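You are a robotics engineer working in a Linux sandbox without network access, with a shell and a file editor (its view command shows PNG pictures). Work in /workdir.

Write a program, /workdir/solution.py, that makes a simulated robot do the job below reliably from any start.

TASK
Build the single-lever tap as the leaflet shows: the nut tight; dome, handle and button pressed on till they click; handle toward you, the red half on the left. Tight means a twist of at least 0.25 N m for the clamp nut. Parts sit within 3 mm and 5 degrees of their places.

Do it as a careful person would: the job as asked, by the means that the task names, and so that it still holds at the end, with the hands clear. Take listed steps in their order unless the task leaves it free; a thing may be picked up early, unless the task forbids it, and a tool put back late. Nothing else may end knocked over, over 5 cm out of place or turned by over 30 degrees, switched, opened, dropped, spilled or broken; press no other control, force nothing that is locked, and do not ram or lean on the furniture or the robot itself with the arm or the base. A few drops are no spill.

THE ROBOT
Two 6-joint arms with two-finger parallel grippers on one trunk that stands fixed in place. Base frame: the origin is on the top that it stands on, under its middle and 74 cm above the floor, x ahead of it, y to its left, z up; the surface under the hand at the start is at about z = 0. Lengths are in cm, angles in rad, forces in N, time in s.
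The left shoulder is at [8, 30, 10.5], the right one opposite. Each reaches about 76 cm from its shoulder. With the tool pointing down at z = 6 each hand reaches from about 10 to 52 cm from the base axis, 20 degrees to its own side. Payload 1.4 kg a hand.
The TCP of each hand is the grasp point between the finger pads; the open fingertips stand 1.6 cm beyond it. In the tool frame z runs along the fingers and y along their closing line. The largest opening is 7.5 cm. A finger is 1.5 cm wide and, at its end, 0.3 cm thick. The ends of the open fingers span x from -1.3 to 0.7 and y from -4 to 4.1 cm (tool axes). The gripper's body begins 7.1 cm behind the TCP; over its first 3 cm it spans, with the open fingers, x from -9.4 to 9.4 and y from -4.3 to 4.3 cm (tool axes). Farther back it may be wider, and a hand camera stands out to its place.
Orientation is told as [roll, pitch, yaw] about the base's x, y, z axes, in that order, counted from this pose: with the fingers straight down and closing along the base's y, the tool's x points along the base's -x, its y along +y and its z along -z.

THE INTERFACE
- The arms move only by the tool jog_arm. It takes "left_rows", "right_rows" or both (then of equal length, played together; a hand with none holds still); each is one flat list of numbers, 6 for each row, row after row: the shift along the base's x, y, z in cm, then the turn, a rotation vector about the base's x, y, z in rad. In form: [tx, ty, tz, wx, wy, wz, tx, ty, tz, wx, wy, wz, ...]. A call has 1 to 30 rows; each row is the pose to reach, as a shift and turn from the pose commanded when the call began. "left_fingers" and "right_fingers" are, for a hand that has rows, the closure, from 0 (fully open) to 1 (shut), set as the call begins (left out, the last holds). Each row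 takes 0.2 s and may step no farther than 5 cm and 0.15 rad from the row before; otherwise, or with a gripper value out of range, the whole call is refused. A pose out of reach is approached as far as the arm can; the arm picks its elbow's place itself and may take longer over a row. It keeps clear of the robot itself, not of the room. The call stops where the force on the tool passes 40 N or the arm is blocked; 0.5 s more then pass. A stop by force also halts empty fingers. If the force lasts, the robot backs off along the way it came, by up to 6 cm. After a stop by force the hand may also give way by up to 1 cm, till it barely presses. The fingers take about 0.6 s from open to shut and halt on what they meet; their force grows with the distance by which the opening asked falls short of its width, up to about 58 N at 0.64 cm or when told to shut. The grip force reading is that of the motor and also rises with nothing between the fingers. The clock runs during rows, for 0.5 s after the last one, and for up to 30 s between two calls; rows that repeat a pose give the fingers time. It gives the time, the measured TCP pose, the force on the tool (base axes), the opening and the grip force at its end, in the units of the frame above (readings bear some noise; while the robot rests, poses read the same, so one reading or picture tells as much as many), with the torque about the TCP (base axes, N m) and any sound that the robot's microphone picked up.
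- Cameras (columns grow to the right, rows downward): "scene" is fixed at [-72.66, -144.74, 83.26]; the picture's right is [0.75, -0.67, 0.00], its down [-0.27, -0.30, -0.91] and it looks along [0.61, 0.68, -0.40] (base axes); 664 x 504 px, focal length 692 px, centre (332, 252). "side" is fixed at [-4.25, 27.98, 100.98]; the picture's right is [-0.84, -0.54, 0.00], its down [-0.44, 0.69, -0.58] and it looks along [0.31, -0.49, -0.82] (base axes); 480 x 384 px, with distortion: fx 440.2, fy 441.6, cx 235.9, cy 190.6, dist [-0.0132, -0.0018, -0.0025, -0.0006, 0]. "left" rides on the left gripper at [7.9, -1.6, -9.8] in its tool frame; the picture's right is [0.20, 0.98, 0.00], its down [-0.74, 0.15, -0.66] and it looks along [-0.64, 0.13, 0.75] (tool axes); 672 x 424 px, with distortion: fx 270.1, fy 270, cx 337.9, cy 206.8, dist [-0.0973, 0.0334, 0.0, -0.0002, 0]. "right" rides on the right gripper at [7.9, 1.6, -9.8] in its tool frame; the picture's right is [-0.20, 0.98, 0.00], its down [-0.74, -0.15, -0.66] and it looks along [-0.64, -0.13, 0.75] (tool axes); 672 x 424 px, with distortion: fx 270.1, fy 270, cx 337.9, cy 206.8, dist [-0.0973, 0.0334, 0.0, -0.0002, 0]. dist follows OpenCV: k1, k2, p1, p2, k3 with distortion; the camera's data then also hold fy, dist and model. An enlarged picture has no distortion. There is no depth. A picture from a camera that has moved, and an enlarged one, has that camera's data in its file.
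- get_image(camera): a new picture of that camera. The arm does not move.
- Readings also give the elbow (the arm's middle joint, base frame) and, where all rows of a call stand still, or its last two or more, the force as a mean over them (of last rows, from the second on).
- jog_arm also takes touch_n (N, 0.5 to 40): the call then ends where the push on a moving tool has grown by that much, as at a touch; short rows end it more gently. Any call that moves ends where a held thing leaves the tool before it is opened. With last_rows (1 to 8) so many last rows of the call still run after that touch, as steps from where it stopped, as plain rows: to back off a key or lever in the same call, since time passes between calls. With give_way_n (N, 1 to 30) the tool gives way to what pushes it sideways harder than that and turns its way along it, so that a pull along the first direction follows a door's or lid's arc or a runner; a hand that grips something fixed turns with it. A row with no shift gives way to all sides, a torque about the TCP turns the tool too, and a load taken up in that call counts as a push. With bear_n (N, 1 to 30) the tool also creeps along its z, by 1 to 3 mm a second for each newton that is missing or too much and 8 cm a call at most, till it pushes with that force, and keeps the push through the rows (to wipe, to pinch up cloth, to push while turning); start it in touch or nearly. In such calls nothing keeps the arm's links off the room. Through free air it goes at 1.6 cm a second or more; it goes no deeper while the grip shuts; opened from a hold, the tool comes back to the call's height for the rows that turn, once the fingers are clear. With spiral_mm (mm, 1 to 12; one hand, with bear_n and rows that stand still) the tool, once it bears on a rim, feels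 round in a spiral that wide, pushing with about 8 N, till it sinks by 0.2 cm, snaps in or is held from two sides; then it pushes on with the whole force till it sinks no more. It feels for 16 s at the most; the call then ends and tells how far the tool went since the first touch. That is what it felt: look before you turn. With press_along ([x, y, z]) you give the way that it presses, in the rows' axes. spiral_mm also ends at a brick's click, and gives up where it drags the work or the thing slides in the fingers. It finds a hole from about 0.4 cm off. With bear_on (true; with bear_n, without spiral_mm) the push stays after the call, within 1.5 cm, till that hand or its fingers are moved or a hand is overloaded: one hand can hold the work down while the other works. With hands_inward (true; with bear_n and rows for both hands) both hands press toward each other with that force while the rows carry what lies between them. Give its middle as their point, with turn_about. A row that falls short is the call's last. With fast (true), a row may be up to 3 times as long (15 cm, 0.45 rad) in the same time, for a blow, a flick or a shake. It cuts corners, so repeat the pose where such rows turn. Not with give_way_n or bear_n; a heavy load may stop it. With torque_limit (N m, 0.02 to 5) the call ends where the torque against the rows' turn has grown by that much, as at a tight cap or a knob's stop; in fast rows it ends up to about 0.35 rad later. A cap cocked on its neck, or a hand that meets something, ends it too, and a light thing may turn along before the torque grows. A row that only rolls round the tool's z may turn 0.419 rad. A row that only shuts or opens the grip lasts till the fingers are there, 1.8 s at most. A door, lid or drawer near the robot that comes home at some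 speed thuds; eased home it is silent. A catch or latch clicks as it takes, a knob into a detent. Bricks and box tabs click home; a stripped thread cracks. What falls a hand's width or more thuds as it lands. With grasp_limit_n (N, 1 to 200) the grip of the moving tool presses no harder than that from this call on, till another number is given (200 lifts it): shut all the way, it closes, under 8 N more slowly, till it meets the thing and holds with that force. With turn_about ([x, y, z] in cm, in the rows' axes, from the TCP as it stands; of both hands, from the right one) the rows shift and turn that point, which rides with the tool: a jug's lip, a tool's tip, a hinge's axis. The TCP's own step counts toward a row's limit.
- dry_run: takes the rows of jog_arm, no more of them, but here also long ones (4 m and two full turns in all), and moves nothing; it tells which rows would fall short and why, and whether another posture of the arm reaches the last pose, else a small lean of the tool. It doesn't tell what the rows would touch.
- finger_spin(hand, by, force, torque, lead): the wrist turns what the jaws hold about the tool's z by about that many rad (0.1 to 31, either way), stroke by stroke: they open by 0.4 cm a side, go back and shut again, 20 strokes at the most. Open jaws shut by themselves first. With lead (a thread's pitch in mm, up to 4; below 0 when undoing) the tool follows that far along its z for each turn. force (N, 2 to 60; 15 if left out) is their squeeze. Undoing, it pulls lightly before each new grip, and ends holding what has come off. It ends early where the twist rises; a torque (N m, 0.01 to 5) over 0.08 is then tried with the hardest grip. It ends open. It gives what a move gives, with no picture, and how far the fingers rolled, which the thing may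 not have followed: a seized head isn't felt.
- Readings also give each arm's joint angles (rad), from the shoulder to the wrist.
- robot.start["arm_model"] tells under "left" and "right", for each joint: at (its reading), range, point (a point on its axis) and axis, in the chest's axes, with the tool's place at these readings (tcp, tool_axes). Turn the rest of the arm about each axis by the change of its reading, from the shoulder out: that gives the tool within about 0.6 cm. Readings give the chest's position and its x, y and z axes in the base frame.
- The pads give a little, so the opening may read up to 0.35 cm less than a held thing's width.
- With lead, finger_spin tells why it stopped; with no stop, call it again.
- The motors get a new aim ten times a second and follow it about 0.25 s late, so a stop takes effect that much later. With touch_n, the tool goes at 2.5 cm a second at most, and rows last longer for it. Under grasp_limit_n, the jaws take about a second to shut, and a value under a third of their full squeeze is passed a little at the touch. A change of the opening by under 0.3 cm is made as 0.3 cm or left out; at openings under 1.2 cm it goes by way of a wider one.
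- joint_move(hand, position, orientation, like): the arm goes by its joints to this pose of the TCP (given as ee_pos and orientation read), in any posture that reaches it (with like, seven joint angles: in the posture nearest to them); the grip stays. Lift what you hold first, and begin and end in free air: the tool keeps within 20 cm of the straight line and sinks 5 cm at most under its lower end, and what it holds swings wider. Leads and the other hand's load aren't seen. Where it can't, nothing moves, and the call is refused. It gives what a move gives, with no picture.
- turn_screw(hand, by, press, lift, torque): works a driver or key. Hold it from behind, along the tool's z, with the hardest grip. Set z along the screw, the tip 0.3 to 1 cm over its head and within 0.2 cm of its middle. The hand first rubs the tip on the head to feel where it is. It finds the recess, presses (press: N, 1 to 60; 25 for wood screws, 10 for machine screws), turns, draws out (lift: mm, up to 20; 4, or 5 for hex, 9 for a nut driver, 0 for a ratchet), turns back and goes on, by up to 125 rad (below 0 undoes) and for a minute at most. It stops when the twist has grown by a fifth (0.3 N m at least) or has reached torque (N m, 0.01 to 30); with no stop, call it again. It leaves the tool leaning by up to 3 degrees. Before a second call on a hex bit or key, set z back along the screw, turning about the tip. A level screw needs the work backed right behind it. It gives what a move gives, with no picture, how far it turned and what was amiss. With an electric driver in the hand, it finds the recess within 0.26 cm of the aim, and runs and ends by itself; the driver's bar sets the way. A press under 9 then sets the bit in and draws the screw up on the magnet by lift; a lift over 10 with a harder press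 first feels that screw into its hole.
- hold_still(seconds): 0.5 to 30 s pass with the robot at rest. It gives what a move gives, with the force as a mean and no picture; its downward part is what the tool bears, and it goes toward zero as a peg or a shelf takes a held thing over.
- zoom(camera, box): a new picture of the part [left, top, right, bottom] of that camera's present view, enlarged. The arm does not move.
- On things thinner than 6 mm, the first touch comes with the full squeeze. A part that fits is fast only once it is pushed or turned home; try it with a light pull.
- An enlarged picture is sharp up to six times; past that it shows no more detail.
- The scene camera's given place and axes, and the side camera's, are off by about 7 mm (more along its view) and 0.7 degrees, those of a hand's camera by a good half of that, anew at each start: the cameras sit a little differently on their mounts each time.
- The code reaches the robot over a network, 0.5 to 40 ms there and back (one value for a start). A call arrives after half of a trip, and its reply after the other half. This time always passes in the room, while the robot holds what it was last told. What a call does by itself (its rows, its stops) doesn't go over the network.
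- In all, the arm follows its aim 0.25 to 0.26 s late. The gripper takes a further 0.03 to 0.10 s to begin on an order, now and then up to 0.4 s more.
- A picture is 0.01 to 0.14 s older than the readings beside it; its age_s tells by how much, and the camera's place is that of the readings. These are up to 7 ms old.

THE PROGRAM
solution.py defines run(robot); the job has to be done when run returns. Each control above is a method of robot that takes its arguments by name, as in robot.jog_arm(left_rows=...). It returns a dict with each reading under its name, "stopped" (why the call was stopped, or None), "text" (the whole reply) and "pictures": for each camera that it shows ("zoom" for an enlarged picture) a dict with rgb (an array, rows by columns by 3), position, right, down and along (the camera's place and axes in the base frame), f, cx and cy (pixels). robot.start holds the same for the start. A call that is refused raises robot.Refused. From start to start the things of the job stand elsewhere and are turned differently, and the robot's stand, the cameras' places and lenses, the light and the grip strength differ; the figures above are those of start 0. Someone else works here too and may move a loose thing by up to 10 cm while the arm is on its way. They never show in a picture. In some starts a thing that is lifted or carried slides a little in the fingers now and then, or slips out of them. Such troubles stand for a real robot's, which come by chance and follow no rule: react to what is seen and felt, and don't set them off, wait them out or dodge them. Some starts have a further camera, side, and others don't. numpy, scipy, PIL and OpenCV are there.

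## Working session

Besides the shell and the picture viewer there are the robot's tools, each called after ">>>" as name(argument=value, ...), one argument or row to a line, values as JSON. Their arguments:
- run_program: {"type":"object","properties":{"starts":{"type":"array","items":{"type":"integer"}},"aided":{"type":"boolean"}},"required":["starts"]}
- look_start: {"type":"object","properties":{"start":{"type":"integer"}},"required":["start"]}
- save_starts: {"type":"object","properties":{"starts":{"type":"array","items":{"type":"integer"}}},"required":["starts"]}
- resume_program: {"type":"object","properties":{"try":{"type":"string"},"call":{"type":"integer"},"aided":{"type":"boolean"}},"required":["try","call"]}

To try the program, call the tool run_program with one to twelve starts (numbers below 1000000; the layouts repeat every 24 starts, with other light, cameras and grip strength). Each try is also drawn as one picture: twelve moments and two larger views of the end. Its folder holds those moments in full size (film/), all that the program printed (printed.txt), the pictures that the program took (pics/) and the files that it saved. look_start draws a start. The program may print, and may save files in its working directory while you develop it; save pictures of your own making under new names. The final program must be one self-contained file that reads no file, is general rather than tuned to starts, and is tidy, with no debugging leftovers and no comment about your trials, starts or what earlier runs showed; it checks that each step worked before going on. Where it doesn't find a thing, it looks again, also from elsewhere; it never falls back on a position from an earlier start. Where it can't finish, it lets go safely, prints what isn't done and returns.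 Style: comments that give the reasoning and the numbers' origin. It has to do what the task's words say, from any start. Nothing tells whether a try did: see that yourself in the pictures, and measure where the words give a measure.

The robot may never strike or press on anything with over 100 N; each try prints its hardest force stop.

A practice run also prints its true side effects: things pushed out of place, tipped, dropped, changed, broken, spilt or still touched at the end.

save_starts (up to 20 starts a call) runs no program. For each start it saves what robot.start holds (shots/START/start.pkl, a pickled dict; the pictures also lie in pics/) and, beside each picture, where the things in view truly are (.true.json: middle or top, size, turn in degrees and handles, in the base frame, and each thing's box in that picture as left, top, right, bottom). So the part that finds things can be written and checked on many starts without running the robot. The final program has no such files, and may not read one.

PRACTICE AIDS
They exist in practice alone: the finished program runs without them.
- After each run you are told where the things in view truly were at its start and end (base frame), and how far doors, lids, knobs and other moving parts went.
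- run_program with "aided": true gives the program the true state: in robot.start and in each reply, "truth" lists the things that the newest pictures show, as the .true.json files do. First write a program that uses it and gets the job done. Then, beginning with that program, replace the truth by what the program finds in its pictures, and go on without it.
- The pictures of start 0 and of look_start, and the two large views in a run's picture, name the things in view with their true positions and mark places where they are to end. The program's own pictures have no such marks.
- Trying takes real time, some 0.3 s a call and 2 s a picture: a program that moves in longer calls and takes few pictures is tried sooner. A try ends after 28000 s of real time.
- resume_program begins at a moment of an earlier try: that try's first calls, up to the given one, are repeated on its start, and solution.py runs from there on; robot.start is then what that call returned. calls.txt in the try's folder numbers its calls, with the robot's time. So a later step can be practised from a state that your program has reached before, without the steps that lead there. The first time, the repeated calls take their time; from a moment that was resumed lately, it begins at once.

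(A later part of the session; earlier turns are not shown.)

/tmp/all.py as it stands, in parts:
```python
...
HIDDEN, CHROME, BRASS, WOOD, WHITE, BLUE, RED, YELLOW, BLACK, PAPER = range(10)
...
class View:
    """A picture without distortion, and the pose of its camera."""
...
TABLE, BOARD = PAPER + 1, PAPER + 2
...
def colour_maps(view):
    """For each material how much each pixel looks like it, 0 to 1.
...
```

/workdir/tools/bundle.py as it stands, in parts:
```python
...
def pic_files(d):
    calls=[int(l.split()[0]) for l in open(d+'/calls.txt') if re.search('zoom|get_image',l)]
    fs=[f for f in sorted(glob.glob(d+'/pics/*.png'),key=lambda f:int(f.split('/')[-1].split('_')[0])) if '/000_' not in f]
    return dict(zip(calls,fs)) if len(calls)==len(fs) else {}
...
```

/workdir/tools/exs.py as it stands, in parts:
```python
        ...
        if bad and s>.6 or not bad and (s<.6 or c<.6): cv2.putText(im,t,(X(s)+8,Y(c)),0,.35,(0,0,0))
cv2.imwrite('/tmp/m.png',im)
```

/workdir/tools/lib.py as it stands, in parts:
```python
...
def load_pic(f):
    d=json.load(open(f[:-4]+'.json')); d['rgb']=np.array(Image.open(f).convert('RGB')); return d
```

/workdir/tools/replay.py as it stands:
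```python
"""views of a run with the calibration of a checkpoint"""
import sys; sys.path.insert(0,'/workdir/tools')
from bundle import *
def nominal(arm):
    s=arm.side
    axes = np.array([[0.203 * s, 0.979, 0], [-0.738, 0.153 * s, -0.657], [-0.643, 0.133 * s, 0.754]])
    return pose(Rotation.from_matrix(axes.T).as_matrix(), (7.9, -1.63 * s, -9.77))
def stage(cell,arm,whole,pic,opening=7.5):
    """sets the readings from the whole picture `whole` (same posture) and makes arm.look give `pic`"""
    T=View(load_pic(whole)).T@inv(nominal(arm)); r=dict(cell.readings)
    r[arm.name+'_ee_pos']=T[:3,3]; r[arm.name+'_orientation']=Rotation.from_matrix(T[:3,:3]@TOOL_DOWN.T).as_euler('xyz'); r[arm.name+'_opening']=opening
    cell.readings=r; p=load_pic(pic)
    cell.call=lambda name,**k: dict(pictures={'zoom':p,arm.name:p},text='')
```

```bash
cd /workdir; cat src/d_vision.py
```

```text
# --------------------------------------------------------------------- vision
class View:
    """A picture without distortion, and the pose of its camera."""

    def __init__(self, picture, T=None):
        rgb, self.f = picture["rgb"], float(picture["f"])
        self.centre = np.array([picture["cx"], picture["cy"]], float) - 0.5
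        if picture.get("dist") is not None:
            K = np.array([[self.f, 0, self.centre[0]], [0, picture.get("fy", self.f), self.centre[1]], [0, 0, 1]])
            square = K.copy()
            square[1, 1] = self.f
            rgb = cv2.undistort(rgb, K, np.array(picture["dist"], float), None, square)
        self.rgb = rgb
        self.size = np.array(rgb.shape[1::-1])
        self.smooth = cv2.GaussianBlur(rgb.astype(np.float32), (0, 0), 0.7)
        axes = np.array([picture["right"], picture["down"], picture["along"]], float).T
        self.T = pose(Rotation.from_matrix(axes).as_matrix(), picture["position"]) if T is None else T
        # An edge within this many pixels counts as found: 1.3, or 0.25 mm at the hand's distance.
        self.tolerance = max(1.3, self.f * 0.025 / 13)
        self.blockers = []  # (shape, pose in the camera's axes) of what stands in the way
        self._responses = None

    @property
    def eye(self):
        return self.T[:3, 3]

    def pixels(self, C):
        return self.centre + self.f * C[..., :2] / np.maximum(C[..., 2:], 0.3)

    def project(self, P):
        return self.pixels(apply(inv(self.T), P))

    def rays(self, uv):
        x = (np.asarray(uv, float) - self.centre) / self.f
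        return unit(np.concatenate([x, np.ones_like(x[..., :1])], -1)) @ self.T[:3, :3].T

    def on_level(self, uv, z):
        d = self.rays(uv)
        return self.eye + d * ((z - self.eye[2]) / np.minimum(d[..., 2:], -1e-3))

    def inside(self, uv, margin=2):
        return ((uv >= margin) & (uv <= self.size - 1 - margin)).all(-1)

    def sample(self, uv):
        uv = np.asarray(uv, np.float32)
        flat = cv2.remap(self.smooth, uv.reshape(len(uv), -1, 2), None, cv2.INTER_LINEAR,
                         borderMode=cv2.BORDER_REPLICATE)
        return flat.reshape(uv.shape[:-1] + (3,))

    def hidden(self, C, bodies):
        """Which points lie behind a face of one of the (shape, pose) bodies, all in the camera's axes."""
        out = np.zeros(len(C), bool)
        if not len(C):
            return out
        x = (C[:, :2] / C[:, 2:]).astype(np.float32)
        for shape, A in bodies:
            front = shape.facing(inv(A)[:3, 3])
            corners = apply(A, shape.vertices)[shape.quads[front]]
            normals = shape.normals[front] @ A[:3, :3].T
            q = (corners[..., :2] / np.maximum(corners[..., 2:], 0.05)).astype(np.float32)
            lo, hi = q.min(1), q.max(1)
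            near = (lo < x.max(0)).all(1) & (hi > x.min(0)).all(1) & (corners[..., 2].min(1) > 0.05)
            q, lo, hi, corners, normals = q[near], lo[near], hi[near], corners[near], normals[near]
            i, f = np.nonzero((x[:, None, 0] >= lo[:, 0]) & (x[:, None, 0] <= hi[:, 0])
                              & (x[:, None, 1] >= lo[:, 1]) & (x[:, None, 1] <= hi[:, 1]))
            side, to = (np.roll(q, -1, 1) - q)[f], x[i, None] - q[f]
            within = (side[..., 0] * to[..., 1] - side[..., 1] * to[..., 0] <= 1e-9).all(1)
            i, f = i[within], f[within]
            share = (normals[f] * corners[f].mean(1)).sum(1) / np.minimum((normals[f] * C[i]).sum(1), -1e-9)
            out[i[(1 - share) * C[i, 2] > 0.08]] = True
        return out

    def edge_points(self, shape, T, spacing, others=(), clip=True):
        """Points on the shape's edges that should show, about `spacing` pixels apart."""
        A = inv(self.T) @ T
        front = shape.facing(inv(A)[:3, 3])[shape.edge_faces]
        contour = front[:, 0] != front[:, 1]
        edge = np.nonzero(contour | (front[:, 0] & (shape.creased | shape.painted)))[0]
        ends = apply(A, shape.vertices[shape.edges[edge]])
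        ahead = ends[..., 2].min(1) > 1.0
        edge, ends = edge[ahead], ends[ahead]
        uv = self.pixels(ends)
        length = np.minimum(np.linalg.norm(uv[:, 1] - uv[:, 0], axis=1), 3000)
        total = np.concatenate([[0], np.cumsum(length)])
        at = np.arange(spacing / 2, total[-1], spacing)
        k = np.searchsorted(total, at) - 1
        t = ((at - total[k]) / length[k])[:, None]
        C = ends[k, 0] * (1 - t) + ends[k, 1] * t
        keep = ~self.hidden(C, [(shape, A)] + [(other, inv(self.T) @ B) for other, B in others])
        whole = max(keep.sum(), 1)
        if clip:
            keep &= self.inside(self.pixels(C), 3)
            keep[keep] = ~self.hidden(C[keep], self.blockers)
        k, C = k[keep], C[keep]
        e = edge[k]
        d = unit(uv[k, 1] - uv[k, 0])
        # Normals point away from the face that shows, which is outward at an outline.
        normal = np.stack([-d[:, 1], d[:, 0]], 1) * np.where(front[e, 0], 1, -1)[:, None]
        return dict(P=apply(inv(A), C), uv=self.pixels(C), normal=normal,
                    strong=contour[e] | shape.painted[e], share=len(C) / whole)

    def edge_strength(self, uv, normal, reach):
        """Colour step across each edge point, at offsets of -reach to reach pixels."""
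        offsets = np.arange(-2 * reach - 2, 2 * reach + 3) / 2
        along = np.stack([-normal[:, 1], normal[:, 0]], 1)
        line = uv[:, None] + offsets[None, :, None] * normal[:, None]
        colour = sum(self.sample(line + k * along[:, None]) for k in (-1.5, 0, 1.5)) / 3
        step = np.linalg.norm(colour[:, 3:] - colour[:, :-3], axis=2) / 1.5
        return (offsets[3:] + offsets[:-3]) / 2, step


def nearest_edges(view, uv, normal, reach):
    """For each point the offset of the likeliest edge within reach, and how clear it is (0..1)."""
    offsets, step = view.edge_strength(uv, normal, reach)
    peak = (step[:, 1:-1] >= step[:, :-2]) & (step[:, 1:-1] > step[:, 2:])
    # Steps under about 2 grey levels a pixel are grain; over about 12 they are all alike.
    clear = np.clip((step[:, 1:-1] - 1.5) / (step[:, 1:-1] + 6.0), 0, 1) * peak
    k = (clear * np.exp(-0.5 * (offsets[1:-1] / (0.7 * reach)) ** 2)).argmax(1)
    i = np.arange(len(uv))
    a, b, c = step[i, k], step[i, k + 1], step[i, k + 2]
    return offsets[k + 1] + 0.25 * (a - c) / np.minimum(a - 2 * b + c, -1e-6) * peak[i, k], clear[i, k]


def pixel_jacobian(view, W, normal, pivot):
    """How far world points move along their normals in the picture, for a shift and a turn."""
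    C = apply(inv(view.T), W)
    g = np.c_[normal, -(normal * C[:, :2]).sum(1) / C[:, 2]] * (view.f / C[:, 2:]) @ view.T[:3, :3].T
    return np.c_[g, np.cross(W - pivot, g)]


class Fit:
    """A fitted pose, the share of its edges that the picture bears out, and its covariance.

    The surprise is the squared distance from the prior pose, in standard deviations; the share
    tells how much of the shape is in the picture and not hidden; the support is the number of edge
    points that speak for the pose, beyond the 30 % that find some edge by chance.
    """

    def __init__(self, T, score=0.0, count=0, covariance=None, support=0.0):
        self.T, self.score, self.count, self.covariance, self.support = T, score, count, covariance, support
        self.prior, self.surprise, self.share = T, 0.0, 0.0

    def or_better(self, other):
        """Another fit takes over if it is clearly better, and not merely by hiding its doubtful edges."""
        return other if other.score > self.score + 0.05 and other.support > self.support else self


def spread(shift, tilt, turn=None, axis=UP):
    """Covariance of a pose: shift in cm, tilt of `axis` and turn about it in rad."""
    C, along = np.zeros((6, 6)), np.outer(axis, axis)
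    C[:3, :3] = np.diag(np.broadcast_to(shift, 3) ** 2.0)
    C[3:, 3:] = (np.eye(3) - along) * tilt ** 2 + along * (turn or tilt) ** 2
    return C


def refine(views, shape, T, covariance, reaches=(8, 5, 3, 2), others=(), prior=None):
    """Pulls a shape's edges onto those of the pictures, as far as `covariance` about `prior` allows."""
    prior = T if prior is None else prior
    stiffness = np.linalg.inv(covariance)
    fit = Fit(T)
    for reach in reaches:
        matches = []
        for view in views:
            size = view.f * shape.radius / max(norm(apply(T, shape.middle) - view.eye), shape.radius)
            e = view.edge_points(shape, T, float(np.clip(size / 30, 2, 5)), others)
            if len(e["P"]) >= 8:
                offset, clear = nearest_edges(view, e["uv"], e["normal"], reach)
                matches.append((view, e, e["uv"] + offset[:, None] * e["normal"], clear))
        if not matches:
            return Fit(T)
        for _ in range(4):
            H, g = stiffness.copy(), -stiffness @ gap(T, prior)
            good = total = 0
            for view, e, found, clear in matches:
                W = apply(T, e["P"])
                miss = ((found - view.project(W)) * e["normal"]).sum(1)
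                # Nearer to the lens than the fingertips, a shape's small faults show large.
                far = np.minimum(np.linalg.norm(W - view.eye, axis=1) / 12, 1)
                weight = np.where(e["strong"], 1.0, 0.4) * far
                good += (weight * np.minimum(clear / 0.4, 1) * (far * np.abs(miss) < view.tolerance)).sum()
                total += weight.sum()
                # Neighbouring points err together, so each counts as good to 2 pixels only.
                w = weight * clear / (1 + (miss / (0.3 * reach)) ** 2) * (far / 2.0) ** 2
                J = pixel_jacobian(view, W, e["normal"], T[:3, 3])
                H += J.T @ (J * w[:, None])
                g += J.T @ (w * miss)
            T = nudged(T, np.linalg.solve(H, g))
        fit = Fit(T, good / total, sum(len(m[3]) for m in matches), np.linalg.inv(H), good - 0.3 * total)
    fit.prior, fit.surprise = prior, float(gap(T, prior) @ stiffness @ gap(T, prior))
    fit.share = matches[0][1]["share"]
    return fit


def edge_responses(view):
    """For 8 directions, how clearly an edge runs across that direction near each pixel."""
    if view._responses is None:
        gx, gy = (cv2.Sobel(view.smooth, cv2.CV_32F, *d, scale=1 / 8) for d in ((1, 0), (0, 1)))
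        xx, xy, yy = (cv2.GaussianBlur((a * b).sum(2), (0, 0), 0.8) for a, b in ((gx, gx), (gx, gy), (gy, gy)))
        size = np.sqrt(xx + yy)
        ridge = size / (cv2.dilate(size, np.ones((3, 3))) + 1e-3)
        clear = np.clip((size - 1.5) / (size + 6.0), 0, 1) * ridge ** 2
        view._responses = []
        for a in np.arange(8) * math.pi / 8:
            agree = ((xx - yy) * math.cos(2 * a) + 2 * xy * math.sin(2 * a)) / (xx + yy + 1e-3)
            response = cv2.dilate(clear * np.maximum(agree, 0) ** 2, np.ones((3, 3)))
            view._responses.append(cv2.GaussianBlur(response, (0, 0), 0.8))
    return view._responses


def slide(view, shape, T, reach, others=(), points=120):
    """Slides the shape's outline over the picture, `reach` pixels each way; gives the score map."""
    size = view.f * shape.radius / max(norm(apply(T, shape.middle) - view.eye), shape.radius)
    e = view.edge_points(shape, T, max(size * 14 / points, 1.5), others, clip=False)
    responses, n = edge_responses(view), 2 * reach + 1
    score = np.zeros((n, n), np.float32)
    bins = np.round(np.arctan2(e["normal"][:, 1], e["normal"][:, 0]) / (math.pi / 8)).astype(int) % 8
    weights = np.where(e["strong"], 1.0, 0.4)
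    for (u, v), k, w in zip((np.round(e["uv"]).astype(int) - reach).tolist(), bins.tolist(), weights.tolist()):
        patch = responses[k][max(v, 0):max(v + n, 0), max(u, 0):max(u + n, 0)]
        top, left = max(-v, 0), max(-u, 0)
        score[top:top + patch.shape[0], left:left + patch.shape[1]] += w * patch
    return score / max(weights.sum(), 1)


def best_slide(view, shape, T, reach, others=()):
    """The pose, slid across the line of sight, that matches best."""
    score = slide(view, shape, T, reach, others)
    v, u = np.unravel_index(score.argmax(), score.shape)
    middle = apply(T, shape.middle)
    uv = view.project(middle) + (u - reach, v - reach)
    to = view.eye + view.rays(uv) * norm(middle - view.eye)
    return Fit(shifted(T, to - middle), float(score[v, u]))


def search(view, shape, poses, covariance, others=(), keep=2):
    """The best fit near any of the guessed poses; each is tried as it is and slid to its best match."""
    distance = norm(apply(poses[0], shape.middle) - view.eye)
    doubt = math.sqrt(covariance[:3, :3].diagonal().max()) * view.f / distance
    slid = [(best_slide(view, shape, T, int(np.clip(2.5 * doubt, 6, 110)), others), T) for T in poses]
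    slid.sort(key=lambda pair: -pair[0].score)
    starts = [(fit.T, prior) for fit, prior in slid[:keep]] + [(slid[0][1],) * 2] * (doubt < 40)
    fits = [refine([view], shape, T, covariance, (10, 7, 5, 3, 2), others, prior) for T, prior in starts]
    return likeliest(fits)


def likeliest(fits):
    """Of two fits that are nearly as good, the one nearer to its guess wins."""
    return max(fits, key=lambda fit: fit.score - 0.003 * fit.surprise)


def search_by_hub(view, kind, T, covariance):
    """A lever or tube may pass so near the lens that it would drag the fit off. So the hub is fitted
    alone, and the rest is then swung about it, in steps that move it by under 1 mm."""
    hub, rest = (Shape(piece) for piece in pieces_of(kind, 48))
    start = search(view, hub, [T], covariance, [(rest, T)]).T
    swung = [start @ flat_pose(0, 0, 0, turn) for turn in np.arange(-12, 13) * 0.01]
    return likeliest([refine([view], shape_of(kind), A, covariance, (6, 4, 2), prior=T) for A in swung])
```

```bash
cd /workdir; cat > /tmp/c64.py <<'E'
import sys; sys.path.insert(0,'/workdir/tools')
from replay import *
pf=pic_files('runs/038_start64')
rows=[]
for c in (221,224,227,233,236):
    print(c,pf.get(c))
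    v=View(load_pic(pf[c])); m=colour_maps(v)
    r,g,b=np.log(v.smooth+8).transpose(2,0,1); u,w=r-g,b-g
    teal=(u<-0.2)&(np.abs(w-.04)<.15)
    print(teal.sum(), np.median(u),np.median(w),np.median(g))
    rows.append(np.hstack([v.rgb]+[np.repeat((255*m[k]).astype(np.uint8)[...,None],3,2) for k in (YELLOW,BRASS,BLUE,TABLE)]))
cv2.imwrite('/tmp/m.png',cv2.resize(np.vstack(rows)[...,::-1],None,fx=.55,fy=.55,interpolation=cv2.INTER_AREA))
E
python /tmp/c64.py
```

```text
221 runs/038_start64/pics/257_zoom.png
5 0.020585299 -0.17365885 4.7047014
224 runs/038_start64/pics/261_zoom.png
0 0.07353306 -0.17543459 4.795903
227 runs/038_start64/pics/264_zoom.png
0 0.029855728 -0.17392635 4.608947
233 runs/038_start64/pics/270_zoom.png
0 0.029917717 -0.17350769 4.670929
236 runs/038_start64/pics/274_zoom.png
46 -0.008775473 -0.17368746 4.54152
```

View /tmp/m.png

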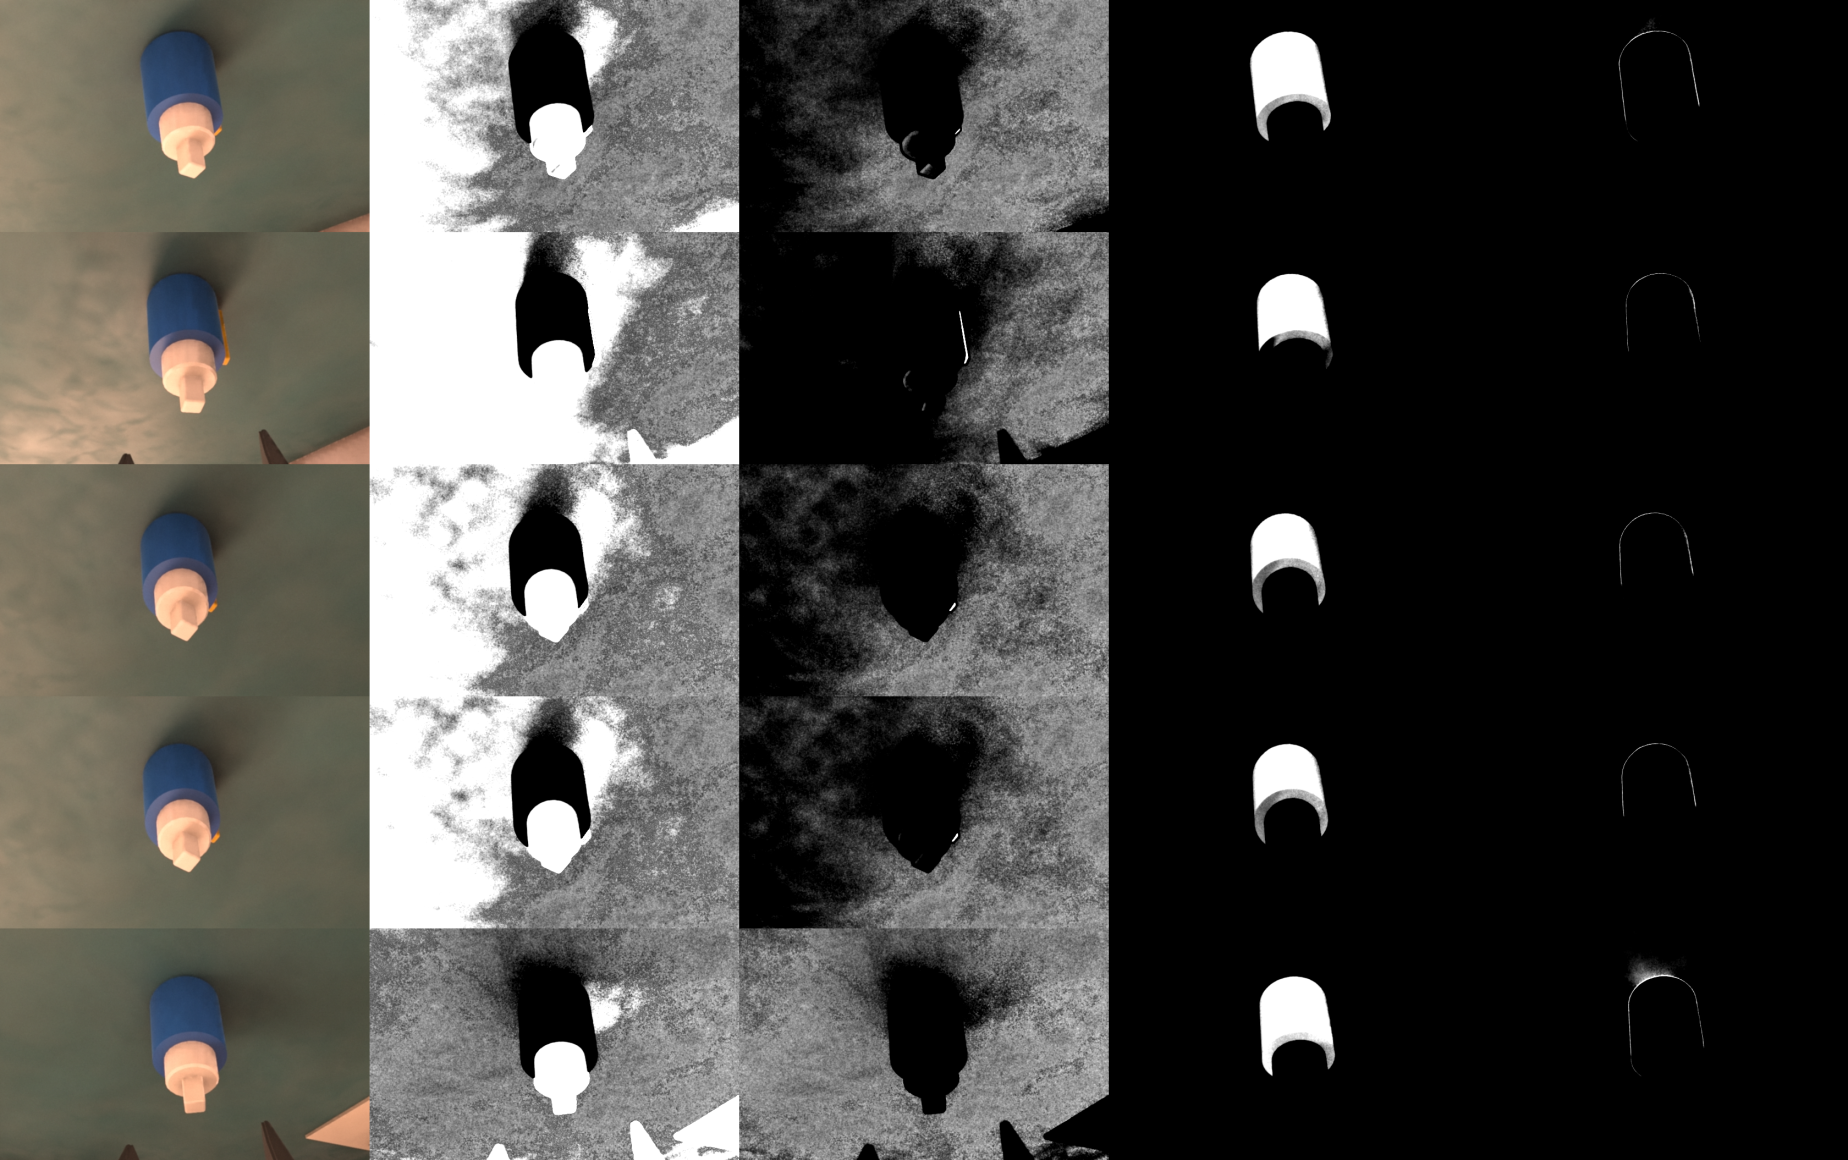

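```bash
cd /workdir; cat > /tmp/c64.py <<'E'
import sys; sys.path.insert(0,'/workdir/tools')
from replay import *
pf=pic_files('runs/038_start64')
ks=[c for c in sorted(pf) if 'zoom' not in pf[c]]
print([(c,pf[c].split('/')[-1]) for c in ks[:40]])
import re
t=open('runs/038_start64/out.txt').read()
sc=[int(m.group(1)) for m in re.finditer(r'\[(\d+) \d+s\] SCAN',t)]
print(sc[:20])
ims=[]
for c in sc[:12]:
    k=max(k for k in ks if k<=c)
    v=View(load_pic(pf[k]))
    r,g,b=np.log(v.smooth+8).transpose(2,0,1); u,w=r-g,b-g
    teal=(u<-0.2)&(np.abs(w-.04)<.15)
    print(c,pf[k],teal.sum(), np.median(u[teal]),np.median(w[teal]),np.median(g[teal]))
    ims.append(v.rgb)
while len(ims)%3: ims.append(ims[0]*0)
cv2.imwrite('/tmp/m.png',np.vstack([np.hstack(ims[i:i+3]) for i in range(0,len(ims),3)])[...,::-1])
E
python /tmp/c64.py
```

```text
[(3, '004_left.png'), (8, '009_right.png'), (10, '011_right.png'), (12, '014_left.png'), (18, '020_right.png'), (20, '023_right.png'), (22, '025_left.png'), (26, '029_right.png'), (28, '032_right.png'), (30, '034_left.png'), (44, '050_right.png'), (46, '052_left.png'), (52, '059_right.png'), (54, '062_left.png'), (57, '066_right.png'), (86, '103_left.png'), (99, '118_right.png'), (137, '163_left.png'), (178, '209_left.png'), (185, '218_right.png'), (220, '256_right.png'), (226, '263_right.png'), (232, '269_right.png'), (238, '276_right.png'), (246, '284_right.png'), (249, '288_right.png'), (257, '296_right.png'), (263, '303_right.png'), (269, '309_right.png'), (277, '318_right.png'), (280, '321_right.png'), (286, '327_right.png'), (292, '334_right.png'), (295, '337_right.png'), (301, '343_right.png'), (307, '350_right.png'), (310, '353_right.png'), (313, '356_right.png'), (319, '362_right.png'), (325, '369_right.png')]
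[7, 8, 10, 16, 18, 20, 24, 26, 28, 42, 44, 50, 52, 54, 57, 96, 99, 140, 181, 185]
7 runs/038_start64/pics/004_left.png 79649 -0.3204236 0.010122776 4.512857
8 runs/038_start64/pics/009_right.png 0 nan nan nan
10 runs/038_start64/pics/011_right.png 0 nan nan nan
16 runs/038_start64/pics/014_left.png 80900 -0.3213588 0.010030031 4.404882
18 runs/038_start64/pics/020_right.png 0 nan nan nan
20 runs/038_start64/pics/023_right.png 0 nan nan nan
24 runs/038_start64/pics/025_left.png 118987 -0.32399988 0.012311459 4.5505357
26 runs/038_start64/pics/029_right.png 0 nan nan nan
28 runs/038_start64/pics/032_right.png 0 nan nan nan
42 runs/038_start64/pics/034_left.png 93599 -0.31355953 0.009724855 4.505292
44 runs/038_start64/pics/050_right.png 2 -0.21350622 0.16175854 3.9247026
50 runs/038_start64/pics/052_left.png 90241 -0.31046772 0.008749485 4.520362
numpy/_core/fromnumeric.py:3860: RuntimeWarning: Mean of empty slice.
  return _methods._mean(a, axis=axis, dtype=dtype,
numpy/_core/_methods.py:144: RuntimeWarning: invalid value encountered in divide
  ret = ret.dtype.type(ret / rcount)
```

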